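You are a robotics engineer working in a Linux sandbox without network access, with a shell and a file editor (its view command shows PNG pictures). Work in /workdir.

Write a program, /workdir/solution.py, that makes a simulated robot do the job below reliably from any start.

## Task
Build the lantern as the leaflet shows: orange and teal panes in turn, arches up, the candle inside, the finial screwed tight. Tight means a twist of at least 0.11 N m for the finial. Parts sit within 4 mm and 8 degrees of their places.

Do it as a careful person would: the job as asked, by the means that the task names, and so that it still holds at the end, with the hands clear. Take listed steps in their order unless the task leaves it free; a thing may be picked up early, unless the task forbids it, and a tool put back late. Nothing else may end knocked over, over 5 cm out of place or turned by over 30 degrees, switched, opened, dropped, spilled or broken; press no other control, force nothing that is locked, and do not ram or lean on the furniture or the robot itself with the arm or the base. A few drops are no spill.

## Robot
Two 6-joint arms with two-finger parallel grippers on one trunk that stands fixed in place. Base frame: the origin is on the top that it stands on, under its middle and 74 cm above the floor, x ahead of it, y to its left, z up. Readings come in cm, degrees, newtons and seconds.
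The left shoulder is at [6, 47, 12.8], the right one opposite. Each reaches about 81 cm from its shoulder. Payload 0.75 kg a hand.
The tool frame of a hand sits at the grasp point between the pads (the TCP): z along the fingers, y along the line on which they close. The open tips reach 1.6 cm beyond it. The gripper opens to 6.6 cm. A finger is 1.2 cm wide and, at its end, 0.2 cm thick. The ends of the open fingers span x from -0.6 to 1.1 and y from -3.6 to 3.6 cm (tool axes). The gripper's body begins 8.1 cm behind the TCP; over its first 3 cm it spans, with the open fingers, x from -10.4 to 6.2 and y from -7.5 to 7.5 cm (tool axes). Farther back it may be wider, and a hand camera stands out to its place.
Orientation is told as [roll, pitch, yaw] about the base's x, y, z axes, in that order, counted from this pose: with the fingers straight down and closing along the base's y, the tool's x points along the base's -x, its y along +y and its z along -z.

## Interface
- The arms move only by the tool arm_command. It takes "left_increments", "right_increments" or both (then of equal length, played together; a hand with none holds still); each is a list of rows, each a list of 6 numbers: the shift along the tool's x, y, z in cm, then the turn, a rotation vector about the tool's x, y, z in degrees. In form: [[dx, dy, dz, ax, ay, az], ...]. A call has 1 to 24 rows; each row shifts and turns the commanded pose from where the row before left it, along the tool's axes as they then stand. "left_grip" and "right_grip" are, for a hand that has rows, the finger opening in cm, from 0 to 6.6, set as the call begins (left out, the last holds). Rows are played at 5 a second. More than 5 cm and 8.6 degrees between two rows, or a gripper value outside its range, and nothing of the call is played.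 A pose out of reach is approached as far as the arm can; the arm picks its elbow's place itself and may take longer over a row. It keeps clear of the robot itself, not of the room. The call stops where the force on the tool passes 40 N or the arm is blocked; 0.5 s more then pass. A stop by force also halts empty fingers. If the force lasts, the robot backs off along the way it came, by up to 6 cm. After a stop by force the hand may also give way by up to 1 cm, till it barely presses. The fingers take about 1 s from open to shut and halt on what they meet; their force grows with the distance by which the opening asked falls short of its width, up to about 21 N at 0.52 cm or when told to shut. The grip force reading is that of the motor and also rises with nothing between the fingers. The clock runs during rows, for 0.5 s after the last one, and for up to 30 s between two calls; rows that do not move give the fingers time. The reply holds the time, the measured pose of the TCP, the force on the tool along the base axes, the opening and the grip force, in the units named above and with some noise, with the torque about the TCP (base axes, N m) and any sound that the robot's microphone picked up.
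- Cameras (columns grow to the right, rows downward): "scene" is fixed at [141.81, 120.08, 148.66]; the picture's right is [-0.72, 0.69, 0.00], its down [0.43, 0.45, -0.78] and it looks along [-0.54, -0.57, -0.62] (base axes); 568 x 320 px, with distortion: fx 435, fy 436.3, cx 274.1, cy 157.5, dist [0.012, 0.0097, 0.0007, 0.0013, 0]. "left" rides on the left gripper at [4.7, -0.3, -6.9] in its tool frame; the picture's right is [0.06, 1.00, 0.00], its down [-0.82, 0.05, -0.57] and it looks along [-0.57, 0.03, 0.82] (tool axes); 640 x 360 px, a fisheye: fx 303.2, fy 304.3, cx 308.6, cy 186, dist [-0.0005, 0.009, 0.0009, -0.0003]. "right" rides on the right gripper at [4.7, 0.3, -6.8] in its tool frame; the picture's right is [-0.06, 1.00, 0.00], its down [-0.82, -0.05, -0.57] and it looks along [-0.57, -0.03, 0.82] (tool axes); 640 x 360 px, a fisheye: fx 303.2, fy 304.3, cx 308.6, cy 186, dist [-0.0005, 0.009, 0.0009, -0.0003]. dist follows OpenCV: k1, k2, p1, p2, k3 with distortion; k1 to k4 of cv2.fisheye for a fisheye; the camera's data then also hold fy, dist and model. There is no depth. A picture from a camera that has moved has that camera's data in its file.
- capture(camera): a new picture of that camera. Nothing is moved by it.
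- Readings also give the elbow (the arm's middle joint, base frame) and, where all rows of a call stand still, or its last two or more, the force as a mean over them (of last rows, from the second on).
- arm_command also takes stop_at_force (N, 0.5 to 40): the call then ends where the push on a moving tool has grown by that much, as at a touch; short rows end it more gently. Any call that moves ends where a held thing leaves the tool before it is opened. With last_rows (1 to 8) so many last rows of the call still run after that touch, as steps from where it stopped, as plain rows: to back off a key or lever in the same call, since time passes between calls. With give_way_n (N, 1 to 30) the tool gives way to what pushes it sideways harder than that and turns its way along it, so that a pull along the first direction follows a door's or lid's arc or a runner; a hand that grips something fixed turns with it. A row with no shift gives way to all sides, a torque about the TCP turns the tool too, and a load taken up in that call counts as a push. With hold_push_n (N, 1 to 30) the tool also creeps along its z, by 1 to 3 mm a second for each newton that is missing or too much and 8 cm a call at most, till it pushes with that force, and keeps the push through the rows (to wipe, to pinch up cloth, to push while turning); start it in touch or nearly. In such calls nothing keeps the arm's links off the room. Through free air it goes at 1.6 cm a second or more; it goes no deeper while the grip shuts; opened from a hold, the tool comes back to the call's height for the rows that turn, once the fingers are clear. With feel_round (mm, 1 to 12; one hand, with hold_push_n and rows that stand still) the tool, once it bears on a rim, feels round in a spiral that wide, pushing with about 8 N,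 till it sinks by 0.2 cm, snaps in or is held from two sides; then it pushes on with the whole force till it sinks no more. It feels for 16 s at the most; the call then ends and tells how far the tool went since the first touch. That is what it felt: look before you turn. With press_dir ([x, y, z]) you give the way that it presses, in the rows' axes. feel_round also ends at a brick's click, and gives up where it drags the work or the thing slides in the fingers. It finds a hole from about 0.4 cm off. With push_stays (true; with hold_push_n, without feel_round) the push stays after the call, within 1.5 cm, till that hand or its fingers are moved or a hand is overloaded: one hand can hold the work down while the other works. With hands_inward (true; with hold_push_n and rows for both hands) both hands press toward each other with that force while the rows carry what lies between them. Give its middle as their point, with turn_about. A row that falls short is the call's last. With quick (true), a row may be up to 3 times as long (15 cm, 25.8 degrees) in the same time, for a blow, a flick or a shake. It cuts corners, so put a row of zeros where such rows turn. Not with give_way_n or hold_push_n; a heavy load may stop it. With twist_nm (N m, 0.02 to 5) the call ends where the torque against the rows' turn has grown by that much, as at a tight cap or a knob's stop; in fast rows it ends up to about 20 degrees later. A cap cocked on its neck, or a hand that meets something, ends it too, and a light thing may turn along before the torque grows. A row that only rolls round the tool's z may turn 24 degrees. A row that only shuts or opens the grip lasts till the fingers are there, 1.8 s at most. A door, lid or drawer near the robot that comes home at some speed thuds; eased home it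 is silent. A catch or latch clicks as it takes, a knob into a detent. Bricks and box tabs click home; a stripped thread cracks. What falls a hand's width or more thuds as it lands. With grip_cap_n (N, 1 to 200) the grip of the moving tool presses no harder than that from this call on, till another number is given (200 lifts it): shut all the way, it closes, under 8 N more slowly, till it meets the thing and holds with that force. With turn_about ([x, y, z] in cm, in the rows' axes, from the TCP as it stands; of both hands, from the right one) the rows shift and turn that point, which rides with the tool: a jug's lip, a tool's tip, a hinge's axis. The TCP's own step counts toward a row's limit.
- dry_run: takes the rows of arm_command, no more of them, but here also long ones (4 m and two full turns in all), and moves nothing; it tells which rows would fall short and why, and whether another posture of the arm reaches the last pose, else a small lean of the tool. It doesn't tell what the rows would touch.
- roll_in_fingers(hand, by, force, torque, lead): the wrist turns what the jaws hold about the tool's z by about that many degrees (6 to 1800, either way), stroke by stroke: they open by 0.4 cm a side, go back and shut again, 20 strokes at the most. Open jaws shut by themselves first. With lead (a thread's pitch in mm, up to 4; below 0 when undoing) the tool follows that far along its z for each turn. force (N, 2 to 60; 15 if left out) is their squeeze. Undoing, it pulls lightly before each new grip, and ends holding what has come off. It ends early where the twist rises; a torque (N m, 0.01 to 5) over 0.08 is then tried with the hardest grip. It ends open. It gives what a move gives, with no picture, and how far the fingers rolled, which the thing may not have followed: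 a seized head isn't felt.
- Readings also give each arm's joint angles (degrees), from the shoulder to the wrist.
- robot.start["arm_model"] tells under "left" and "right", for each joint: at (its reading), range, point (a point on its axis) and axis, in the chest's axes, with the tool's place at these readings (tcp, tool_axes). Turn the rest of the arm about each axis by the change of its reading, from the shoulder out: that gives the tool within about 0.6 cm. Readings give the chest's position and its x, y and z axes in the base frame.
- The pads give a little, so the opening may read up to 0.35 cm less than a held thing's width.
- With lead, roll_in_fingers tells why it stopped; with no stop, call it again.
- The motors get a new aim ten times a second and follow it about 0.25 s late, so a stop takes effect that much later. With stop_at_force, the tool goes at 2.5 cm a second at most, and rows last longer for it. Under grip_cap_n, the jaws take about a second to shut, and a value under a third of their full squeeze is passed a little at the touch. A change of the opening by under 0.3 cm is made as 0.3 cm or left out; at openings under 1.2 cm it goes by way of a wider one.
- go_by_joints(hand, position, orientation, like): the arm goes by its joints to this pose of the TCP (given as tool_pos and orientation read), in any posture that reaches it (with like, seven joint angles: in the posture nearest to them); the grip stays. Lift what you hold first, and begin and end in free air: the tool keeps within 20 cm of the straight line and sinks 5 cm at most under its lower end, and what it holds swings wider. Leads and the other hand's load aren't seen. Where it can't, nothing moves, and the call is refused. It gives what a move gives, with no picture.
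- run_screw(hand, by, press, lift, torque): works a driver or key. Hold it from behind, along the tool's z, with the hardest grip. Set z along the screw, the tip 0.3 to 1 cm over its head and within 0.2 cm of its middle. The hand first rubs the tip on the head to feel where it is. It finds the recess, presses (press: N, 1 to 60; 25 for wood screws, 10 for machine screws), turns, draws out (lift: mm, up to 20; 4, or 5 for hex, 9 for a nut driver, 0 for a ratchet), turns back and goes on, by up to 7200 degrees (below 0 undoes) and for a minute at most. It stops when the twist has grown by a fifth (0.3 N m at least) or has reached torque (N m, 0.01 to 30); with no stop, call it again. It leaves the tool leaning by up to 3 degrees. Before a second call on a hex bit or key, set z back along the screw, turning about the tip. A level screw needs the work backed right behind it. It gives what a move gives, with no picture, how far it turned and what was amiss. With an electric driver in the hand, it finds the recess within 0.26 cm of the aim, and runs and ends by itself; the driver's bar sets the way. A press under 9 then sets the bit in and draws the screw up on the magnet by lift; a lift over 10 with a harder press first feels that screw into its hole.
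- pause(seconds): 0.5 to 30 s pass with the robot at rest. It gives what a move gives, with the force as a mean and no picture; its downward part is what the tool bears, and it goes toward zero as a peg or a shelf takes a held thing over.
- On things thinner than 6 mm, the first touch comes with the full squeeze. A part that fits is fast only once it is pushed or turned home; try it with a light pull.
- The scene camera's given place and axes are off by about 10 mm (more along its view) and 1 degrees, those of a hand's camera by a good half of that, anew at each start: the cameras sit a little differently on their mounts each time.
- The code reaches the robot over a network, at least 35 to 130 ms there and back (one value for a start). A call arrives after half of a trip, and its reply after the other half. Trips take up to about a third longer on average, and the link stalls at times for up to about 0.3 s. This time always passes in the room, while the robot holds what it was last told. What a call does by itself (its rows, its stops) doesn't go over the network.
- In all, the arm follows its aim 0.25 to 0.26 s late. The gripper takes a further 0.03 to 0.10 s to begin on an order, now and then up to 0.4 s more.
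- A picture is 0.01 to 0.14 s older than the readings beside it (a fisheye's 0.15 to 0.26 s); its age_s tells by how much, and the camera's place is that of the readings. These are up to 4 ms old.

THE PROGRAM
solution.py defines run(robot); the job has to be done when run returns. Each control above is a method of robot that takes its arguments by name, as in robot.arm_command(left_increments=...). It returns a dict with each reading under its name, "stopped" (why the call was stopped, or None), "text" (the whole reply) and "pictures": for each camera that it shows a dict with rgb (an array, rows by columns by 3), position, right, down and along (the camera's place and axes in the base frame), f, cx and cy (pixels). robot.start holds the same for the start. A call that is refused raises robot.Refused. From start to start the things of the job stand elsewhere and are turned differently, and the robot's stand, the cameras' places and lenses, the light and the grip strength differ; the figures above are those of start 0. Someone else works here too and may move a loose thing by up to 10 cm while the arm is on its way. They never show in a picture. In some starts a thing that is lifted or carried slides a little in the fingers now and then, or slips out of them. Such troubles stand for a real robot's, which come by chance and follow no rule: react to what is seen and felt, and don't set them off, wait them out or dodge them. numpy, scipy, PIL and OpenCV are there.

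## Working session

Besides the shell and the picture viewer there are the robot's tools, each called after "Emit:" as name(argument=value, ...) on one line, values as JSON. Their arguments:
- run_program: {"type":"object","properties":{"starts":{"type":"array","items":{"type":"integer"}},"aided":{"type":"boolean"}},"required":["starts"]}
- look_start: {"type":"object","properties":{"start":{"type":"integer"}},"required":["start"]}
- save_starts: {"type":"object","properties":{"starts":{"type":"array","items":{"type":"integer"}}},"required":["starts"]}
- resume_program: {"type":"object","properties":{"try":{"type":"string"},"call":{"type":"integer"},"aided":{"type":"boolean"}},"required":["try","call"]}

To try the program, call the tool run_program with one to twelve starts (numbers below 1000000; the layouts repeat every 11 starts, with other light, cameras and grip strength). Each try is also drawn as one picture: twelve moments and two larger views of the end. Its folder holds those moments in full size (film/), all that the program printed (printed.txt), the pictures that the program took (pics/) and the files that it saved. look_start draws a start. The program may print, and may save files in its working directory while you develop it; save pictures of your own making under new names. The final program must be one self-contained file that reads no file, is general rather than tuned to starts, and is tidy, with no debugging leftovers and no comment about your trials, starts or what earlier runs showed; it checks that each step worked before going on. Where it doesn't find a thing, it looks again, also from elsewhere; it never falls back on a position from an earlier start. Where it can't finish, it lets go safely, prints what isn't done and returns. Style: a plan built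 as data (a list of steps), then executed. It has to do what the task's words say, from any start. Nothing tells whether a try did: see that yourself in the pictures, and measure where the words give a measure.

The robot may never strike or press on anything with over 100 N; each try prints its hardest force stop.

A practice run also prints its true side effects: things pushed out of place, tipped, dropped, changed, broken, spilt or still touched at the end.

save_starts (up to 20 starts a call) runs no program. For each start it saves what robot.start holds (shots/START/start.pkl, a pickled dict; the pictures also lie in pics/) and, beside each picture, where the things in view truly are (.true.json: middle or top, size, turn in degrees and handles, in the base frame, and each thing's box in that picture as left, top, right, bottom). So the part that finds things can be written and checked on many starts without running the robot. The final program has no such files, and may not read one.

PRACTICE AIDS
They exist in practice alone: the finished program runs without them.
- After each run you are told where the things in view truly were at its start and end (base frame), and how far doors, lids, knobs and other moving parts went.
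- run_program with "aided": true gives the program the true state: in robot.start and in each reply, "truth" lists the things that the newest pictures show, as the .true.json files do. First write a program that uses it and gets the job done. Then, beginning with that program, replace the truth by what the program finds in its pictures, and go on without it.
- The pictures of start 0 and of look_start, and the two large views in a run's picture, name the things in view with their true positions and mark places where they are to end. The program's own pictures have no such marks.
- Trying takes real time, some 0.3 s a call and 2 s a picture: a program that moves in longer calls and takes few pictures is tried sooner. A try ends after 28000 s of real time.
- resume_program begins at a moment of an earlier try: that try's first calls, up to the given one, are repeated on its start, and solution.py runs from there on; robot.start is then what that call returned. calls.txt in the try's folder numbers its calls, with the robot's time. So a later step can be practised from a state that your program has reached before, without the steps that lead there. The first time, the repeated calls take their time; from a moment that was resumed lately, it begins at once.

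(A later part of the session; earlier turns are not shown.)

```bash
cd /workdir && cat src/c_shape.py src/d_parts.py src/e_view.py src/f_calib.py
```

```text
# ----------------------------------------------------------------------------
# Shapes: edges (point and direction) to match, and convex solids that hide edges
# ----------------------------------------------------------------------------


def segment(a, b, step=0.4, trim=0.15):
    a, b = np.asarray(a, float), np.asarray(b, float)
    length = np.linalg.norm(b - a)
    t = np.linspace(trim / length, 1 - trim / length, max(2, int(length / step)))[:, None]
    return np.hstack([a + t * (b - a), np.tile((b - a) / length, (len(t), 1))])


def arc(radius, z, first=0, last=360, step=0.4):
    n = max(2, int(np.radians(last - first) * radius / step))
    a = first + (last - first) * (np.arange(n) + 0.5) / n
    return np.hstack([polar(radius, a, z), polar(1, a + 90)])


def outline(corners, step=0.4, trim=0.15):
    return np.vstack([segment(a, b, step, trim) for a, b in zip(corners, np.roll(corners, -1, 0))])


def faces(*polygons):
    """The planes (outward normal, distance) of the convex solid around some polygons."""
    planes = ConvexHull(np.vstack(polygons)).equations * [1, 1, 1, -1]
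    return planes[np.unique(planes.round(4) + 0.0, axis=0, return_index=True)[1]]


def rectangle(x, y, z):
    return np.array([[x, y, z], [-x, y, z], [-x, -y, z], [x, -y, z]], float)


def hexagon(radius, z):
    return polar(radius, np.arange(6) * 60.0, z)


def moved_edges(T, edges):
    return np.hstack([apply(T, edges[:, :3]), edges[:, 3:] @ T[:3, :3].T])


def moved_solids(T, solids, grow=0.0):
    out = []
    for planes in solids:
        normals = planes[:, :3] @ T[:3, :3].T
        out.append(np.c_[normals, planes[:, 3] + normals @ T[:3, 3] + grow])
    return out


def hidden(points, eye, solids):
    """Which points one of the solids hides from the eye."""
    out = np.zeros(len(points), bool)
    for planes in solids:
        a = points @ planes[:, :3].T - planes[:, 3]
        b = planes[:, :3] @ eye - planes[:, 3]
        t = a / np.where(np.abs(a - b) < 1e-9, 1e-9, a - b)
        enter = np.where((a > 0) & (b <= 0), t, 0).max(1)
        leave = np.where((a <= 0) & (b > 0), t, 1).min(1)
        out |= (enter < leave) & ~((a > 0) & (b > 0)).any(1)
    return out


class Shape:
    """Sharp edges, cones (for their outlines), prints on faces that look along their +y, and solids."""

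    def __init__(self):
        self.lines, self.cones, self.prints, self.solids = np.zeros((0, 6)), [], [], []

    def draw(self, *edges):
        self.lines = np.vstack([self.lines, *edges])
        return self

    def prism(self, lower, upper, step=0.5, rims=(True, True), ribs=True):
        self.solids.append(faces(lower, upper))
        self.draw(*[outline(np.asarray(p), step) for p, on in zip((lower, upper), rims) if on])
        return self.draw(*[segment(a, b, step, 0.1) for a, b in zip(lower, upper) if ribs])

    def cone(self, r0, z0, r1, z1, step=0.4, rims=(True, True), sides=True):
        around = np.arange(16) * 22.5
        self.solids.append(faces(polar(r0, around, z0), polar(r1, around, z1)))
        if sides:
            self.cones.append((np.eye(4), r0, z0, r1, z1, step))
        return self.draw(*[arc(r, z, step=step) for r, z, on in zip((r0, r1), (z0, z1), rims) if on])

    def add(self, other, T=np.eye(4)):
        self.cones += [(T @ cone[0], *cone[1:]) for cone in other.cones]
        self.prints += [(T @ face, lines) for face, lines in other.prints]
        self.solids += moved_solids(T, other.solids)
        return self.draw(moved_edges(T, other.lines))

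    def edges(self, eye):
        """The edges and outlines that the eye (in the shape's frame) can see."""
        parts = [self.lines] + [moved_edges(face, lines) for face, lines in self.prints
                                if unit(apply(inverse(face), eye))[1] > 0.3]
        for T, r0, z0, r1, z1, step in self.cones:
            e = apply(inverse(T), eye)
            c = (r0 + (r1 - r0) / (z1 - z0) * (e[2] - z0)) / (np.hypot(e[0], e[1]) + 1e-9)
            for side in (-1, 1) if abs(c) < 0.98 else ():
                a = np.degrees(np.arctan2(e[1], e[0]) + side * np.arccos(c))
                parts.append(moved_edges(T, segment(polar(r0, a, z0), polar(r1, a, z1), step, 0.1)))
        edges = np.vstack(parts)
        edges = edges[np.abs(np.sum(unit(edges[:, :3] - eye) * edges[:, 3:], 1)) < 0.992]
        return edges[~hidden(edges[:, :3], eye, moved_solids(np.eye(4), self.solids, -0.04))]


def finger_shape(width):
    """Both fingers, in the frame of the fingertips."""
    def cut(side, depth, thickness):
        back, front, gap = -0.52 - 0.363 * depth, 0.52 + 0.175 * depth, 0.101 * depth
        corners = np.array([[front, gap, -depth], [back, gap, -depth], [back, thickness, -depth], [front, thickness, -depth]])
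        return (corners + [0, width / 2, 0]) * [1, side, 1]

    shape = Shape()
    for side in (-1, 1):
        tip, root = cut(side, 0, 0.004), cut(side, 3, 1.525)
        shape.draw(segment(tip[0], tip[1], 0.1, 0.2), segment(tip[3], root[3], 0.25, 0.3),
                   segment(tip[1], root[1], 0.25, 0.3))
        shape.solids += [faces(tip, cut(side, 8, 4.06)), faces(cut(side, 4.9, 4.6), cut(side, 8, 8.0))]
    return shape


# ----------------------------------------------------------------------------
# The parts of the kit
# ----------------------------------------------------------------------------

SOCKET_RADIUS, SOCKET_TOP = 6.5, 2.6
POST_HEIGHT, PEG, PANE_HEIGHT, COLLAR_TOP = 12.7, 1.8, 10.8, 7.41


def base_shape():
    sixth = Shape().cone(1.35, 0.9, 1.35, SOCKET_TOP, rims=(False, False), sides=False)
    sixth.draw(arc(1.35, SOCKET_TOP, -100, 100, 0.35),
               outline(polar(0.82, np.array([180, 300, 60]), SOCKET_TOP), 0.35, 0.3))
    wall = Shape().prism(rectangle(0.46, 3.25, 0.9), rectangle(0.46, 3.25, SOCKET_TOP), rims=(False, False), ribs=False)
    wall.draw(*[segment([x, -1.8, SOCKET_TOP], [x, 1.8, SOCKET_TOP]) for x in (-0.46, 0.46)])
    shape = Shape().prism(hexagon(9, 0), hexagon(9, 0.6), 0.55)
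    for k in range(6):
        shape.add(sixth, turn(2, 60 * k) @ shift(SOCKET_RADIUS))
        shape.add(wall, turn(2, 60 * k + 30) @ shift(SOCKET_RADIUS * np.cos(np.pi / 6)))
    return shape.draw(arc(2.41, 2.27, step=0.5), arc(1.99, 2.27, step=0.5))


def post_shape():
    third = Shape().draw(arc(0.875, POST_HEIGHT, 16, 104, 0.22), arc(0.88, PEG, 16, 104, 0.15),
                         segment([0.335, -0.2, POST_HEIGHT], [0.335, 0.2, POST_HEIGHT], 0.13, 0.08))
    for y in (-0.2, 0.2):
        third.draw(segment([0.335, y, POST_HEIGHT], [0.875, y, POST_HEIGHT], 0.13, 0.1),
                   segment([0.875, y, PEG], [0.875, y, POST_HEIGHT], 0.7, 0.4))
    shape = Shape().cone(0.88, PEG, 0.88, POST_HEIGHT, 0.5, (False, False))
    shape.prism(*[polar(0.645, np.array([180, 300, 60]), z) for z in (0.1, PEG)], 0.25, (True, False))
    for k in range(3):
        shape.add(third, turn(2, 120 * k))
    return shape


def candle_shape():
    shape = Shape().cone(1.89, 0, 1.89, 5.65, 0.3, (True, False)).cone(1.89, 5.65, 1.73, 5.8, 0.3, (False, True), False)
    return shape.cone(0.13, 5.9, 0.46, 6.62, 0.2, (False, False)).cone(0.46, 6.62, 0.03, 7.8, 0.2, (False, False))


def box_shape(x, y, z, step=0.5):
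    return Shape().prism(rectangle(x / 2, y / 2, 0), rectangle(x / 2, y / 2, z), step)


def pane_shape():
    half = np.array([[1.81, 0, 0.84], [1.81, 0, 7.4], [1.55, 0, 8.35], [1.0, 0, 8.98], [0.42, 0, 9.45], [0, 0, 10.1]])
    shape, window = box_shape(5.63, 0.27, PANE_HEIGHT, 0.35), outline(np.vstack([half, half[-2::-1] * [-1, 1, 1]]), 0.3)
    shape.prints = [(turn(2, side) @ shift(y=0.135), window) for side in (0, 180)]
    return shape


def roof_shape():
    shape = Shape().prism(hexagon(8, 0), hexagon(8.5, 1.43), ribs=False)
    shape.solids.append(faces(hexagon(8.5, 1.43), hexagon(5.31, 2.48)))
    shape.prism(hexagon(5.31, 2.48), hexagon(4.5, 3.97))
    shape.prism(hexagon(4.5, 3.97), hexagon(1.4, 5.67), rims=(False, False))
    return shape.cone(1.5, 5.4, 1.5, COLLAR_TOP, 0.3, (False, True)).cone(0.3, COLLAR_TOP, 0.3, 8.1, 0.2, (False, True))


def finial_shape():
    shape = Shape().cone(1.35, 0, 1.35, 1.35, 0.2).cone(1.35, 1.35, 0.7, 1.68, rims=(False, False), sides=False)
    return shape.cone(0.7, 1.68, 0.965, 2.46, 0.2, (False, False)).cone(0.965, 2.46, 0.07, 3.8, 0.2, (True, False))


BASE, POST, CANDLE, ROOF, FINIAL = base_shape(), post_shape(), candle_shape(), roof_shape(), finial_shape()
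MAST_RADIUS = 2.3
MAST = Shape().cone(5.5, 0, 5.5, 3).cone(4, 3, 4, 10).cone(MAST_RADIUS, 10, MAST_RADIUS, 70)
PANE, BLOCK, RACK = pane_shape(), box_shape(9.6, 15, 2.4), box_shape(7, 21.2, 2.1)
BLOCK_SEATS = [shift(x, y, 0.7) for x in (-2.5, 2.5) for y in (-5, 0, 5)]
RACK_SEATS = [shift(0, y, 0.5) for y in np.arange(-9, 10, 3.6)]
SOCKETS = [turn(2, 60 * k) @ shift(SOCKET_RADIUS, 0, 0.9) for k in range(6)]
SLOTS = [turn(2, 60 * k + 30) @ shift(SOCKET_RADIUS * np.cos(np.pi / 6), 0, SOCKET_TOP) @ turn(2, 90) for k in range(6)]


# ----------------------------------------------------------------------------
# Pictures of the hand cameras, and fitting shapes to them
# ----------------------------------------------------------------------------


def sample(image, uv):
    uv = np.asarray(uv, np.float32)
    flat = uv.reshape(-1, 2)
    padded = np.vstack([flat, np.zeros((-len(flat) % 1024, 2), np.float32)]).reshape(-1, 1024, 2)
    out = cv2.remap(image, padded, None, cv2.INTER_LINEAR, borderMode=cv2.BORDER_REPLICATE)
    return out.reshape((-1,) + image.shape[2:])[:len(flat)].reshape(uv.shape[:-1] + image.shape[2:])


class Fit:
    """A fitted pose, the share of its edges that were found, and how well they pin it."""

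    def __init__(self, pose, share, count, information):
        self.pose, self.share, self.count, self.information = pose, share, count, information

    def merit(self):
        return self.share * self.count


class View:
    def __init__(self, picture, arm):
        self.rgb, self.arm, self.q, self.width = picture["rgb"], arm, arm.q.copy(), arm.width
        self.focal = np.array([picture["f"], picture["fy"]])
        self.centre = np.array([picture["cx"], picture["cy"]])
        self.dist = np.array(picture["dist"], float)
        self.size = np.array(self.rgb.shape[1::-1])
        self.image = cv2.GaussianBlur(12 * np.sqrt(self.rgb.astype(np.float32) + 4), (0, 0), 0.7)
        self.fields = {}
        self.locate()

    def locate(self, correction=np.eye(4)):
        """Place the camera by the arm's calibration."""
        self.hand = correction @ self.arm.pose_at(self.q)
        self.camera = self.hand @ self.arm.eye
        self.eye = self.camera[:3, 3]
        self.fingers = moved_solids(self.hand, finger_shape(self.width).solids, 0.1)

    def project(self, points):
        c = (np.asarray(points, float) - self.eye) @ self.camera[:3, :3]
        r = np.hypot(c[..., 0], c[..., 1]) + 1e-12
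        t = np.arctan2(r, c[..., 2])
        bent = t * np.polyval(np.r_[self.dist[::-1], 1], t * t)
        return self.centre + self.focal * c[..., :2] * (bent / r)[..., None]

    def inside(self, uv, border=4):
        return (np.all((uv > border) & (uv < self.size - border), -1)
                & (np.linalg.norm((uv - self.centre) / self.focal, axis=-1) < 1.02))

    def shows(self, points, blockers=()):
        return self.inside(self.project(points)) & ~hidden(points, self.eye, self.fingers + list(blockers))

    def colours(self, points):
        """The colours at these points, with the table as white."""
        smooth = cv2.GaussianBlur(self.rgb.astype(np.float32), (0, 0), 1.0)
        around = grid(span(20, 1.5), span(20, 1.5), [0.0]) + [*self.eye[:2], 0]
        table = sample(smooth, self.project(around[self.shows(around)])) + 1
        table = table[table.min(1) >= np.median(table.min(1))]
        return sample(smooth, self.project(points)) / np.median(table, 0)

    def visible(self, shape, T, blockers):
        edges = shape.edges(apply(inverse(T), self.eye))
        return edges[self.shows(apply(T, edges[:, :3]), blockers)]

    def crossing(self, edges):
        """Where edges lie in the picture, and the directions along and across them."""
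        uv = self.project(edges[:, :3])
        along = unit(self.project(edges[:, :3] + 0.01 * edges[:, 3:]) - uv)
        return uv, along, along[:, ::-1] * [-1, 1]

    def find_edges(self, edges, reach):
        """The nearest clear edge of the picture across each given one, within reach pixels."""
        uv, along, across = self.crossing(edges)
        s = span(reach + 1, 0.5)
        line = uv[:, None] + s[:, None] * across[:, None]
        profile = sum(sample(self.image, line + k * along[:, None]) for k in (-1, 0, 1)) / 3
        slope = np.linalg.norm(profile[:, 2:] - profile[:, :-2], axis=2) / np.sqrt(3)
        s, middle = s[2:-2], slope[:, 1:-1]
        peaks = (middle >= slope[:, :-2]) & (middle >= slope[:, 2:]) & (middle > 2.0)
        merit = peaks * np.minimum(middle, 10) * np.exp(-(s / reach) ** 2)
        i, k = merit.argmax(1), np.arange(len(edges))
        a, b, c = slope[k, i], slope[k, i + 1], slope[k, i + 2]
        offset = s[i] + np.clip(0.25 * (a - c) / np.minimum(a - 2 * b + c, -1e-6), -0.25, 0.25)
        return uv + offset[:, None] * across, across, merit.max(1) > 0

    def misses(self, T, edges, found, across, ok):
        """How far (pixels) the found edges are from those of the pose T, and how a change of T moves these."""
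        points = apply(T, edges[:, :3])
        uv = self.project(points)
        pull = np.stack([np.sum((self.project(points + 0.01 * T[:3, k]) - uv) * across, 1) / 0.01 for k in range(3)], 1)
        return np.sum((found - uv) * across, 1), np.hstack([pull, np.radians(np.cross(edges[:, :3], pull))]), ok

    def edge_field(self, blur):
        """For each pixel the direction (as a doubled angle) of the edges near it."""
        if blur not in self.fields:
            gx, gy = (cv2.Sobel(self.image, cv2.CV_32F, 1 - k, k, scale=1 / 8) for k in (0, 1))
            xx, yy, xy = (gx * gx).mean(2), (gy * gy).mean(2), (gx * gy).mean(2)
            self.fields[blur] = cv2.GaussianBlur(np.dstack([xx - yy, 2 * xy]) / (xx + yy + 9)[..., None], (0, 0), blur)
        return self.fields[blur]

    def sweep(self, shape, T, offsets, blockers=(), blur=1.5, points=160):
        """Rate many small changes of a pose (rows of 6) by the edges under the shape."""
        edges = self.visible(shape, T, blockers)
        if len(edges) < 8:
            return np.zeros(len(offsets))
        edges = edges[::max(1, len(edges) // points)]
        across = self.crossing(moved_edges(T, edges))[2]
        doubled = np.c_[across[:, 0] ** 2 - across[:, 1] ** 2, 2 * across[:, 0] * across[:, 1]]
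        turns = Rotation.from_rotvec(offsets[:, 3:], degrees=True).as_matrix()
        places = edges[:, :3] @ turns.transpose(0, 2, 1) + offsets[:, None, :3]
        return np.sum(sample(self.edge_field(blur), self.project(apply(T, places))) * doubled, 2).mean(1)


def fit_pose(views, shape, T, sigma, blockers=(), reaches=(5, 3, 2, 2), prior=None):
    """Fit a shape's pose; sigma tells how far (cm, degrees, in its frame) it may be from the prior."""
    prior = T if prior is None else prior
    stiffness = np.diag(1 / np.maximum(np.asarray(sigma, float), 1e-4) ** 2)
    for reach in reaches:
        shown = [(view, view.visible(shape, T, blockers)) for view in views]
        matches = [(view, edges, *view.find_edges(moved_edges(T, edges), reach)) for view, edges in shown if len(edges) >= 8]
        if not matches:
            return Fit(prior, 0.0, 0, np.zeros((6, 6)))
        for _ in range(3):
            miss, J, ok = map(np.concatenate, zip(*[view.misses(T, *match) for view, *match in matches]))
            weight = ok / (1 + (miss / (0.25 * reach)) ** 2) / (0.5 * reach) ** 2
            information = J.T @ (J * weight[:, None])
            away = to_vector(inverse(prior) @ T)
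            T = T @ from_vector(np.linalg.solve(information + stiffness, J.T @ (weight * miss) - stiffness @ away))
    good = ok & (np.abs(miss) < 0.9)
    return Fit(T, good.mean(), int(good.sum()), information)


def search_pose(views, shape, T, offsets, sigma, blockers=(), blur=1.5, keep=2):
    """Sweep, then fit from the best few places."""
    rating, fits = sum(view.sweep(shape, T, offsets, blockers, blur) for view in views), []
    steps = np.array([np.diff(np.unique(c)).min() if np.ptp(c) else 1 for c in offsets.T])
    for _ in range(min(keep, len(offsets))):
        best = offsets[rating.argmax()]
        fits.append(fit_pose(views, shape, T @ from_vector(best), sigma, blockers))
        rating[np.all(np.abs(offsets - best) < 2.5 * steps, 1)] = -np.inf
    return max(fits, key=Fit.merit)


def changes(x=(0, 1), y=(0, 1), z=(0, 1), roll=(0, 1), pitch=(0, 1), yaw=(0, 1)):
    """All combinations of changes of a pose, each given as (half range, step)."""
    return grid(*[span(*r) for r in (x, y, z, roll, pitch, yaw)])


# ----------------------------------------------------------------------------
# Calibration: the camera against the fingertips, and the joints against the lantern's base
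# ----------------------------------------------------------------------------


def calibrate_eye(arm, views):
    """Find the fingertips in the pictures, and so the camera's place on the hand."""
    offsets = changes((1.0, 0.07), (1.0, 0.07), (1.8, 0.12))
    offsets[:, :3] = offsets[:, :3] @ arm.eye[:3, :3].T
    found = []
    for view in views:
        shape, view.fingers = finger_shape(view.width), []
        shape.solids = []
        start = np.median(found, 0) if found else offsets[view.sweep(shape, view.hand, offsets).argmax()]
        fit = fit_pose([view], shape, view.hand @ from_vector(start), [1, 1, 1, 0.8, 0.8, 0.8], reaches=(4, 3, 2, 2))
        if fit.share > 0.85:
            found.append(to_vector(inverse(view.hand) @ fit.pose))
    if found:
        arm.eye = inverse(from_vector(np.median(found, 0))) @ arm.eye
    for view in views:
        view.locate()
    return found


ERROR_SIGMA = np.r_[[1.5] * 6, [0.7] * 3, [0.15] * 3, [0.6] * 3]


def calibrate_joints(series):
    """Fit the arms' errors to series of sightings (view, fit) in each of which the base stood still.

    Gives the pose of the base in the last series.
    """
    series = [sightings for sightings in series if sightings]
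    arms = list({view.arm.side: view.arm for sightings in series for view, _ in sightings}.values())
    places, terms = [level(sightings[0][1].pose) for sightings in series], []
    for k, sightings in enumerate(series):
        for view, fit in sightings:
            spread = np.linalg.inv(fit.information + 1e-4 * np.eye(6)) + np.diag([0.06] * 3 + [0.15] * 3) ** 2
            terms.append((view, k, inverse(view.hand) @ fit.pose, np.linalg.cholesky(np.linalg.inv(spread)).T))

    def unpack(x):
        errors = {arm.side: x[15 * k:15 * k + 15] for k, arm in enumerate(arms)}
        moves = x[15 * len(arms):].reshape(-1, 3)
        return errors, [place @ upright(m[0], m[1], 0, m[2]) for place, m in zip(places, moves)]

    def misses(x):
        errors, poses = unpack(x)
        out = [e / ERROR_SIGMA for e in errors.values()]
        for view, k, seen, weight in terms:
            miss = to_vector(inverse(view.arm.pose_at(view.q, errors[view.arm.side]) @ seen) @ poses[k])
            miss[5] = wrap(miss[5], 60)
            out.append(weight @ miss)
        return np.concatenate(out)

    x = least_squares(misses, np.zeros(15 * len(arms) + 3 * len(places)), max_nfev=6).x
    result = least_squares(misses, x, loss="soft_l1", f_scale=2.0, max_nfev=10)
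    note("  calibration", len(terms), round(result.cost))
    errors, poses = unpack(result.x)
    for arm in arms:
        arm.errors = errors[arm.side]
    return poses[-1]
```

```bash
cd /workdir && cat src/g_things.py src/g_tz_find.py
```

```text
# ----------------------------------------------------------------------------
# The things on the table, and how a hand keeps clear of them
# ----------------------------------------------------------------------------


class Thing:
    """A thing that stands on the table, with the parts that stand in it."""

    def __init__(self, name, body, symmetry, parts=(), pose=None):
        self.name, self.body, self.symmetry, self.pose = name, body, symmetry, pose
        self.parts = dict(parts)           # key: (shape, seat)

    def shape(self):
        whole = Shape().add(self.body)
        for shape, seat in self.parts.values():
            whole.add(shape, seat)
        return whole

    def pose_of(self, key):
        """The pose of one of its parts, or its own."""
        return self.pose if key is None else self.pose @ self.parts[key][1]

    def remove(self, key):
        if key is None:
            self.pose = None
        else:
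            del self.parts[key]

    def restore(self, key, shape, pose):
        if key is None:
            self.pose = pose
        else:
            self.parts[key] = shape, inverse(self.pose) @ pose

    def top(self):
        return self.shape().lines[:, 2].max(initial=0)

    def solids(self, grow=0.0, body=True, without=()):
        own = [(self.body, np.eye(4))] * body + [part for key, part in self.parts.items() if key not in without]
        return [] if self.pose is None else [s for shape, seat in own
                                             for s in moved_solids(self.pose @ seat, shape.solids, grow)]


def hand_points(width):
    """Points on the outside of the fingers and on the underside of the gripper's body."""
    depth = np.arange(0.0, 9.7, 1.2)
    across = width / 2 + 0.2 + 0.51 * depth + 2.0 * (depth > 4.6)
    fingers = [np.c_[x * (0.55 + 0.36 * depth), y * np.minimum(across, 7.5), -depth] for x in (-1, 0, 1) for y in (-1, 1)]
    body = grid(np.linspace(-10.6, 6, 9), np.linspace(-7.5, 7.5, 9), [-9.7])
    return np.vstack(fingers + [body[(np.abs(body[:, 0]) < 3) | (np.abs(body[:, 1]) < 4)]])


class Obstacles:
    def __init__(self, solids):
        self.planes = np.vstack(solids)
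        self.starts = np.cumsum([0] + [len(s) for s in solids[:-1]])

    def gaps(self, points):
        """How far each point is from the nearest solid."""
        return np.concatenate([np.maximum.reduceat(some @ self.planes[:, :3].T - self.planes[:, 3], self.starts, 1).min(1)
                               for some in np.array_split(points, len(points) // 500 + 1)])


HAND_HULL = faces(hand_points(6.6), hand_points(6.6) - [0, 0, 8])


def clear_of_mast(T):
    """The hand's pose T, shifted away from the mast if it comes too near."""
    hand, axis = Obstacles([HAND_HULL]), grid([0.0], [0.0], np.arange(10, 50, 2))
    while hand.gaps(apply(inverse(T), axis)).min() < MAST_RADIUS + 1.5:
        T = shift(*0.3 * unit(T[:2, 3])) @ T
    return T


def level(T):
    return upright(T[0, 3], T[1, 3], 0, yaw_of(T))


def from_above(T):
    """Whether the fingers of a hand at T point downward and close level."""
    return T[2, 2] < -0.6 and abs(T[2, 1]) < 0.135


def awkwardness(arm, T, heights, points, obstacles):
    """How unfit the pose T is for the arm, when the hand has to rise from it by these heights."""
    cost = 0.0
    for height in heights:
        q = arm.joints_for(shift(z=height) @ T)
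        if q is None or arm.lean(q) > arm.room - 0.7 or q[2] < 24 or q[4] > JOINT_HIGH[4] - 6:
            return np.inf
        cost = max(cost, (q[5] / 110) ** 2 + (max(abs(q[5]) - 150, 0) / 6) ** 2 + (max(50 - q[2], 0) / 12) ** 2)
    gaps = np.min([obstacles.gaps(apply(T, points) + [0, 0, height]) for height in (0, 2, 4)], 0)
    if gaps.min() < -0.3:
        return np.inf
    return cost + 4 * np.sum(np.sort(np.maximum(1.2 - gaps, 0))[-3:] ** 2) + 40 * (gaps.min() < 0)


# ----------------------------------------------------------------------------
# Finding things on the table
# ----------------------------------------------------------------------------

CELL = 0.4


def colour_chart(views, points):
    """How surely every view that shows a point sees something coloured there (0 to 1)."""
    chart = np.full(len(points), np.nan)
    for view in views:
        seen = view.shows(points, MAST.solids) & (unit(view.eye - points)[:, 2] > 0.6)
        if seen.any():
            c = view.colours(points[seen])
            chart[seen] = np.fmin(chart[seen], np.clip((np.ptp(c, axis=1) / (c.max(1) + 0.1) - 0.1) / 0.12, 0, 1))
    return np.nan_to_num(chart, nan=0.4)


def peaks(rating, apart, count):
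    """The indices of the best cells of a chart that lie some cells apart."""
    rating, out = rating.copy(), []
    for _ in range(count):
        i, j = np.unravel_index(rating.argmax(), rating.shape)
        out.append((i, j))
        rating[max(i - apart, 0):i + apart + 1, max(j - apart, 0):j + apart + 1] = -np.inf
    return out


def by_colour(views, shape, symmetry, xs, ys, free):
    """Likely poses of a coloured thing, from its footprint."""
    chart = colour_chart(views, grid(xs, ys, [0.5])).reshape(len(xs), len(ys)).astype(np.float32)
    cells = span(np.hypot(*shape.lines[:, :2].T).max() + 2.5, CELL)
    yaws, ratings = np.arange(0, max(symmetry, 1), 4.0), []
    for yaw in yaws:
        gaps = Obstacles(moved_solids(turn(2, yaw), shape.solids)).gaps(grid(cells, cells, [0.15]))
        inner, rim = gaps < 0, (gaps > 0.5) & (gaps < 2)
        mask = (inner / inner.sum() - 0.8 * rim / rim.sum()).reshape(len(cells), -1).astype(np.float32)
        ratings.append(cv2.filter2D(chart, -1, mask, borderType=cv2.BORDER_REPLICATE))
    best, rating = np.argmax(ratings, 0), np.where(free, np.max(ratings, 0), -1)
    return [upright(xs[i], ys[j], 0, yaws[best[i, j]]) for i, j in peaks(rating, 5, 5)
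            if rating[i, j] > max(0.3, rating.max() - 0.25)]


def by_outline(views, shape, xs, ys, free, blockers):
    """Likely places of a small round thing, from its outline in each view."""
    ratings = np.zeros((len(views), *free.shape))
    for i, j in grid(np.arange(0, len(xs), 12), np.arange(0, len(ys), 12)):
        tile = np.s_[i:i + 12, j:j + 12]
        places = grid(xs[tile[0]], ys[tile[1]], [0.0])
        middle = places.mean(0)
        for view, rating in zip(views, ratings) if free[tile].any() else ():
            seen = view.shows(places + [0, 0, 2], blockers) & (unit(view.eye - places)[:, 2] > 0.6)
            if seen.mean() > 0.3:
                found = view.sweep(shape, shift(*middle), np.c_[places - middle, 0 * places], blur=1.5, points=60)
                rating[tile] = (seen * found).reshape(rating[tile].shape)
    rating = np.linalg.norm([cv2.dilate(r, np.ones((5, 5))) + 0.1 * r for r in ratings], 4, axis=0)
    return [upright(xs[i], ys[j]) for i, j in peaks(np.where(free, rating, -1), 6, 5)]


def confirm(views, shape, T, symmetry, blockers, within=1.5):
    """Fit a guess in the views that show it best. Gives the share of edges found, and the sightings."""
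    def worth(view):
        return len(view.visible(shape, T, blockers)) / np.linalg.norm(view.eye - T[:3, 3])

    ranked = sorted(views, key=worth, reverse=True)[:3]
    offsets = changes((within, 0.25), (within, 0.25), yaw=(8 * bool(symmetry), 2))
    sigma = [1, 1, 0.3, 0.7, 0.7, 3 if symmetry else 0]
    fits = [(view, search_pose([view], shape, T, offsets, sigma, blockers, 2.0))
            for view in ranked if worth(view) > 0.5 * worth(ranked[0])]
    return (np.mean([fit.share for _, fit in fits]) if fits else 0.0), fits


def find(thing, views, low, high, others):
    """Search a stretch of the table for a thing. Gives the share of its edges found, and the sightings."""
    xs, ys = (np.arange(a, b, CELL) for a, b in zip(low, high))
    free = (Obstacles(others).gaps(grid(xs, ys, [0.5])) > 1).reshape(len(xs), len(ys))
    if thing.symmetry:
        guesses = by_colour(views, thing.shape(), min(thing.symmetry, 180), xs, ys, free)
        if thing.pose is not None:         # of turns that look alike, the one that it had
            turns = [yaw_of(inverse(T) @ thing.pose) for T in guesses]
            guesses = [T @ turn(2, a - wrap(a, min(thing.symmetry, 180))) for T, a in zip(guesses, turns)]
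        guesses += [T @ turn(2, 180) for T in guesses if thing.symmetry > 180]
    else:
        guesses = by_outline(views, thing.body, xs, ys, free, others)
    results = [confirm(views, thing.shape(), T, thing.symmetry, others) for T in guesses]
    vnote("  find", thing.name, [(round(float(s), 2), T[:2, 3].round(1).tolist()) for (s, _), T in zip(results, guesses)])
    return max(results, key=lambda r: r[0], default=(0.0, []))


def room_beside(arm, views):
    """How far the upper arm may lean out: a wall may stand where the table ends."""
    ends, out = [], np.arange(48, 72, 0.25)
    for view in views:
        lines = np.stack([grid([x], -arm.sign * out, [0.0]) for x in np.arange(18, 33)])
        lines = lines[[view.shows(line[:64]).all() for line in lines]]
        if len(lines) >= 5:
            c = np.log(view.colours(lines) + 0.05)
            step = np.median(np.linalg.norm(c[:, 4:] - c[:, :-4], axis=2), 0)
            if step.max() > 0.2:
                ends.append(out[2:-2][np.argmax(step > max(0.2, 0.4 * step.max()))])
    if -arm.sign * arm.robot.start["pictures"]["scene"]["position"][1] > abs(arm.shoulder[1]) + MOST_ROOM:
        return MOST_ROOM                   # the scene camera looks in from that side
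    return np.clip(np.median(ends) - abs(arm.shoulder[1]) - 0.5, LEAST_ROOM, 15.0) if ends else LEAST_ROOM


def tints(views, rack):
    """How much more teal than orange each pane in the rack looks."""
    seen = {key: [] for key in rack.parts}
    glass = grid(span(1.5, 0.3), [0.0], np.arange(2, 9, 0.4))
    for view in views:
        fit = search_pose([view], rack.shape(), rack.pose, changes((2, 0.25), (2, 0.25)), [1, 1, 0.5, 1, 1, 2], blur=2.0)
        placed = Thing(rack.name, rack.body, rack.symmetry, rack.parts, fit.pose)
        for key, (_, seat) in rack.parts.items() if fit.share > 0.55 else ():
            points = apply(fit.pose @ seat, glass)
            facing = np.abs(unit(view.eye - points) @ fit.pose[:3, 1]) > 0.2
            points = points[facing & view.shows(points, placed.solids(0.1, without=[key]))]
            if len(points):
                c = view.colours(points)
                seen[key] += list((c[:, 2] - c[:, 0]) / (c.sum(1) + 0.05))
    return {key: np.percentile(values, 70) for key, values in seen.items() if len(values) > 20}
```

```bash
cd /workdir && sed -n 1,270p src/h_builder.py
```

```text
# ----------------------------------------------------------------------------
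# The kinds of parts: how each is held and how deep it goes in
# ----------------------------------------------------------------------------

ANY_YAW = range(0, 360, 15)
ANY_PITCH = (0, 5, -5, 10, -10, 15, -15, 20, -20, 25, 30)
ASLANT = (40, 50)


@dataclass
class Kind:
    name: str
    shape: Shape
    height: float
    width: float                           # as the fingers read it
    depth: float                           # how deep it is put into its seat
    grip_height: float
    opening: float
    foot: float = 0.0                      # half the width of its foot
    tips: tuple = (0.0, 0.0)               # how far the fingertips go beside and beyond the grip height
    drop: float = 0.0                      # how high over its seat it is let go
    yaws: tuple = ANY_YAW
    pitches: tuple = ANY_PITCH

    @property
    def hover(self):
        """This far above the grasp the fingers are clear."""
        return self.height - self.grip_height + 1.5

    def grasp(self, yaw, pitch):
        """The pose of the fingertips in the part's frame."""
        beside, beyond = self.tips
        return hand_pose(0, 0, self.grip_height + beyond, yaw, pitch) @ shift(beside, 0, beyond)


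CANDLE_KIND = Kind("candle", CANDLE, 7.8, 3.62, 1.47, 2.8, 5.6, foot=1.9)
POST_KIND = Kind("post", POST, POST_HEIGHT, 1.67, 1.7, 8.8, 3.2)
PANE_KIND = Kind("pane", PANE, PANE_HEIGHT, 0.18, 11.0, 7.2, 1.4, foot=2.8, tips=(0, 2.6), yaws=(0, 180), pitches=ANY_PITCH[:-1])
ROOF_KIND = Kind("roof", ROOF, 8.1, 2.9, 1.0, 5.9, 5.0, foot=6.5, pitches=ANY_PITCH[:6])
FINIAL_KIND = Kind("finial", FINIAL, 3.8, 2.55, 0.8, 0.35, 4.6, tips=(FINGERTIP[0, 3], 0))

# A post or pane that has fallen over: how it is held then, and the ways it may lie
FALLEN = {"post": (replace(POST_KIND, grip_height=8.5, tips=(0, 0.6), pitches=ASLANT),
                   [shift(z=0.88) @ turn(1, 90) @ upright(0, 0, -POST_HEIGHT / 2, roll) for roll in (0, 30, 60, 90)]),
          "pane": (replace(PANE_KIND, width=5.55, opening=6.6, grip_height=9.7, tips=(0, 0), depth=8.8, drop=2.2,
                           yaws=(90, 270), pitches=ASLANT),
                   [shift(z=0.135) @ turn(0, 90) @ shift(z=-PANE_HEIGHT / 2)])}


class Load:
    """A part in a hand: its kind, its pose in the hand, and where it was taken from."""

    def __init__(self, kind, held, thing, key, origin):
        self.kind, self.held, self.thing, self.key, self.origin = kind, held, thing, key, origin

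    def returned(self):
        self.thing.restore(self.key, self.kind.shape, self.origin)


# ----------------------------------------------------------------------------
# The workbench: what stands where, and looking for it
# ----------------------------------------------------------------------------

POST_TOP = SOCKETS[0][2, 3] + POST_HEIGHT
LOOKOUTS = [[(10, 26, 90), (14, 24, 135), (18, 21, 180), (30, 24, 180), (30, 6, 180)],   # x, out to the side, yaw
            [(22, 24, 90), (8, 20, 150), (25, 28, 50), (20, 20, 0), (24, 10, 120)]]
OVER_LANTERN = [(14, 24, 135), (18, 21, 180), (28, 18, 180)]
AROUND_BASE = [(140, 4, 17), (140, 2, 10), (70, 5, 17), (70, 2, 10), (0, 2, 10), (0, 4, 17)]   # yaw, set back, height
FOUND = 0.55                               # the share of its edges that shows a thing is there


class Bench:
    def __init__(self, robot):
        self.robot = robot
        self.arms = [Arm(robot, "left"), Arm(robot, "right")]
        self.base = Thing("base", BASE, 60)
        self.block = Thing("post block", BLOCK, 360, enumerate((POST, seat) for seat in BLOCK_SEATS))
        self.rack = Thing("pane rack", RACK, 180, enumerate((PANE, seat) for seat in RACK_SEATS))
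        self.roof = Thing("roof", ROOF, 60)
        self.finial = Thing("finial", FINIAL, 0)
        self.candle = Thing("candle", CANDLE, 0)
        self.loose = [self.rack, self.block, self.roof, self.finial, self.candle]
        self.fallen = Thing("fallen part", Shape(), 360)
        self.things = [self.base, *self.loose, self.fallen, Thing("mast", MAST, 0, pose=np.eye(4))]
        self.colours = {}                  # of the panes in the rack
        self.tallest = POST_TOP

    def look(self, arm):
        return View(self.robot.capture(camera=arm.side)["pictures"][arm.side], arm)

    def solids(self, but=None, key=None, grow=0.0):
        """The solids of everything on the table, but for one thing or one of its parts."""
        return [s for thing in self.things if thing is not but or key is not None
                for s in thing.solids(grow, without=[key] * (thing is but))]

    def other(self, arm):
        return self.arms[arm is self.arms[0]]

    def make_way(self, arm):
        other = self.other(arm)
        if np.linalg.norm((other.pose - self.rest(other))[:3, 3]) > 3:
            self.park(other)

    def clearance(self, arm):
        """The height at which a hand, with what it holds, passes over everything."""
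        return self.tallest + 2 + (arm.load.kind.grip_height if arm.load else 0)

    def go(self, arm, T, **options):
        """Take the hand, with what it holds, over everything to a pose."""
        self.make_way(arm)
        arm.travel(T, self.clearance(arm), **options)

    @staticmethod
    def rest(arm):
        return hand_pose(27, -30 * arm.sign, 26, -10 * arm.sign)

    def park(self, arm):
        arm.travel(self.rest(arm), self.clearance(arm))

    def arm_for(self, thing):
        return self.arms[int(thing.pose[1, 3] < 0)]

    def look_round(self, arm, lookouts):
        views = []
        for x, y, yaw in lookouts:
            self.go(arm, hand_pose(x, -arm.sign * y, 27, arm.sign * yaw, 15), still=1)
            views.append(self.look(arm))
        return views

    def locate(self, thing, views):
        """Search some views for a thing; tells whether it was found."""
        results = []
        for arm in self.arms:
            own = [view for view in views if view.arm is arm]
            sides = sorted((-46 * arm.sign, (14 if thing is self.base else 3) * arm.sign))
            if own:
                results.append(find(thing, own, (-8, sides[0]), (40, sides[1]), self.solids(thing)))
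        share, fits = max(results, key=lambda result: result[0])
        if share > FOUND:
            thing.pose = level(max((fit for _, fit in fits), key=lambda fit: fit.count).pose)
        note("  locate", thing.name, round(share, 2), None if thing.pose is None else thing.pose[:2, 3])
        return share > FOUND

    def seek(self, thing, rounds=LOOKOUTS):
        """Look for a thing from more and more places till it is found."""
        arms = self.arms if thing.pose is None or thing.pose[1, 3] > 0 else self.arms[::-1]
        for lookouts in rounds:
            for arm in arms:
                if not (arm.load and arm.load.kind is ROOF_KIND) and self.locate(thing, self.look_round(arm, lookouts)):
                    return
        raise Trouble("the %s is not to be seen" % thing.name)

    def sight(self, view, thing, blockers=(), yaw=4):
        """Set a thing's pose by a near view; tells whether it is still about where it was."""
        blockers = self.solids(thing, grow=0.1) + list(blockers)
        sigma = [1, 1, 0.5, 0.7, 0.7, 3 if thing.symmetry else 0]
        shape = thing.shape()
        fit = fit_pose([view], shape, thing.pose, sigma, blockers, prior=level(thing.pose))
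        if fit.share < 0.75 or np.linalg.norm(fit.pose[:3, 3] - thing.pose[:3, 3]) > 0.15:
            offsets = changes((1.8, 0.15), (1.8, 0.15), (0.6, 0.3), yaw=(yaw * bool(thing.symmetry), 2))
            wide = search_pose([view], shape, level(thing.pose), offsets, sigma, blockers)
            fit = max(fit, wide, key=Fit.merit)
        note("  sight", thing.name, round(fit.share, 2), fit.count, to_vector(inverse(thing.pose) @ fit.pose))
        found = fit.count > 25 and fit.share > FOUND - 0.1 * (fit.count > 150)
        if found:
            thing.pose = fit.pose
        return found

    def circle_base(self, arm, sightings):
        """Look at the base from all round, for the calibration."""
        for yaw, back, height in AROUND_BASE:
            for attempt in range(3):
                x, y, _ = self.base.pose[:3, 3] - polar(back, yaw * arm.sign)
                self.go(arm, hand_pose(x, y, height, yaw * arm.sign), still=1)
                view = self.look(arm)
                fit = search_pose([view], BASE, self.base.pose, changes((2.5, 0.25), (2.5, 0.25), (1, 0.5), yaw=(4, 2)),
                                  [2, 2, 2, 4, 4, 4], blur=2.5)
                if fit.share > FOUND:
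                    sightings[-1].append((view, fit))
                    break
                self.seek(self.base)
                sightings.append([])

    def survey(self):
        """Calibrate both arms and find everything."""
        views, sightings = [], [[]]
        for arm in sorted(self.arms, key=lambda a: -abs(a.pose[1, 3])):
            self.park(arm)
        for arm in self.arms:
            own = self.look_round(arm, LOOKOUTS[0])
            calibrate_eye(arm, own)
            if not self.locate(self.base, own[-1:]):
                self.seek(self.base)
            self.circle_base(arm, sightings)
            views += own
        self.base.pose = calibrate_joints(sightings)
        for view in views:
            view.locate()
        for arm in self.arms:
            arm.room = room_beside(arm, [view for view in views if view.arm is arm])
        note("  room", [arm.room for arm in self.arms])
        for thing in [thing for thing in self.loose if not self.locate(thing, views)]:
            self.seek(thing, LOOKOUTS[::-1])
        self.sort_panes([view for view in views if view.arm is self.arm_for(self.rack)])

    def sort_panes(self, views):
        """Tell the three orange panes from the three teal ones."""
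        seen = tints(views, self.rack)
        if len(seen) < 5:
            seen.update(tints(self.look_round(self.arm_for(self.rack), LOOKOUTS[1]), self.rack))
        if len(seen) < 5:
            raise Trouble("the colours of the panes are not to be seen")
        middle = (min(seen.values()) + max(seen.values())) / 2
        order = sorted(self.rack.parts, key=lambda key: seen.get(key, middle))
        self.colours = dict(zip(order, ["orange"] * 3 + ["teal"] * 3))


# ----------------------------------------------------------------------------
# Taking parts and putting them in
# ----------------------------------------------------------------------------

HOVER = 0.8                                # a part is brought at least this high over the mouth of its seat
PADS = shift(z=-0.8)                       # where a part swings in the fingers
SLIDES = changes(x=(0.45, 0.15), z=(2.2, 0.1), pitch=(12, 1)) - [0, 0, 1, 0, 0, 0]
VIEWPOINTS = grid(np.arange(15, 140, 10), [26, 30, 34, 38], [20, 30, 40])   # bearing, distance, elevation
NUDGES = [(0, 0), (0, 0), *polar(0.12, np.arange(0, 360, 120))[:, :2], *polar(0.2, np.arange(60, 360, 120))[:, :2]]


class Hands(Bench):
    def grasps(self, arm, thing, key, kind, seats, pitches):
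        """The ways to hold a part both where it is and on one of the seats, the least awkward first."""
        part = thing.pose_of(key)
        points, obstacles = hand_points(kind.opening), Obstacles(self.solids(thing, key))
        near = [other.top() for other in self.things[:-1] if other.pose is not None and other is not self.base
                and np.linalg.norm(other.pose[:2, 3] - part[:2, 3]) < 22]
        rise = np.array([0, 0.5, 1]) * max(max(near, default=0) + 1 - part[2, 3], kind.hover)
        queue = sorted(((pitch / 8) ** 2, "take", yaw, pitch, 0) for pitch in pitches for yaw in kind.yaws
                       if from_above(part @ kind.grasp(yaw, pitch)))
        while queue and queue[0][0] < np.inf:
            cost, stage, yaw, pitch, k = heapq.heappop(queue)
            grasp = kind.grasp(yaw, pitch)
            if stage == "take":
                heapq.heappush(queue, (cost + awkwardness(arm, part @ grasp, rise, points, obstacles), "put", yaw, pitch, 0))
            elif stage == "put":
                costs = [awkwardness(arm, self.base.pose @ seat @ grasp, (0, kind.depth + HOVER), points, obstacles)
                         for seat in seats]
                heapq.heappush(queue, (cost + min(costs), "done", yaw, pitch, np.argmin(costs)))
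            else:
                note("  grasp", round(cost, 1), pitch, yaw)
                yield grasp, seats[k]

    def best_grasp(self, arm, thing, key, kind, seats, pitches):
        """The best grasp, with its seat, that the robot's own body leaves room for."""
        self.make_way(arm)
        for grasp, seat in self.grasps(arm, thing, key, kind, seats, pitches):
            if arm.gets_to(shift(z=-0.4) @ thing.pose_of(key) @ grasp, self.tallest + 2):
                return grasp, seat
        return None, None

    def choose_grasp(self, arm, thing, key, kind, seats, pitches=None):
        """A grasp and its seat; the arm leans out further only for a pane that cannot be had otherwise."""
        room = arm.room
        for arm.room in np.arange(room, (MOST_ROOM if thing is self.rack else room) + 0.1, 1.5):
            grasp, seat = self.best_grasp(arm, thing, key, kind, seats, pitches or kind.pitches)
            if grasp is not None:
                return grasp, seat
        arm.room = room
        raise Trouble("there is no way to reach the %s" % kind.name)

    def see_part(self, view, thing, key, kind):
```

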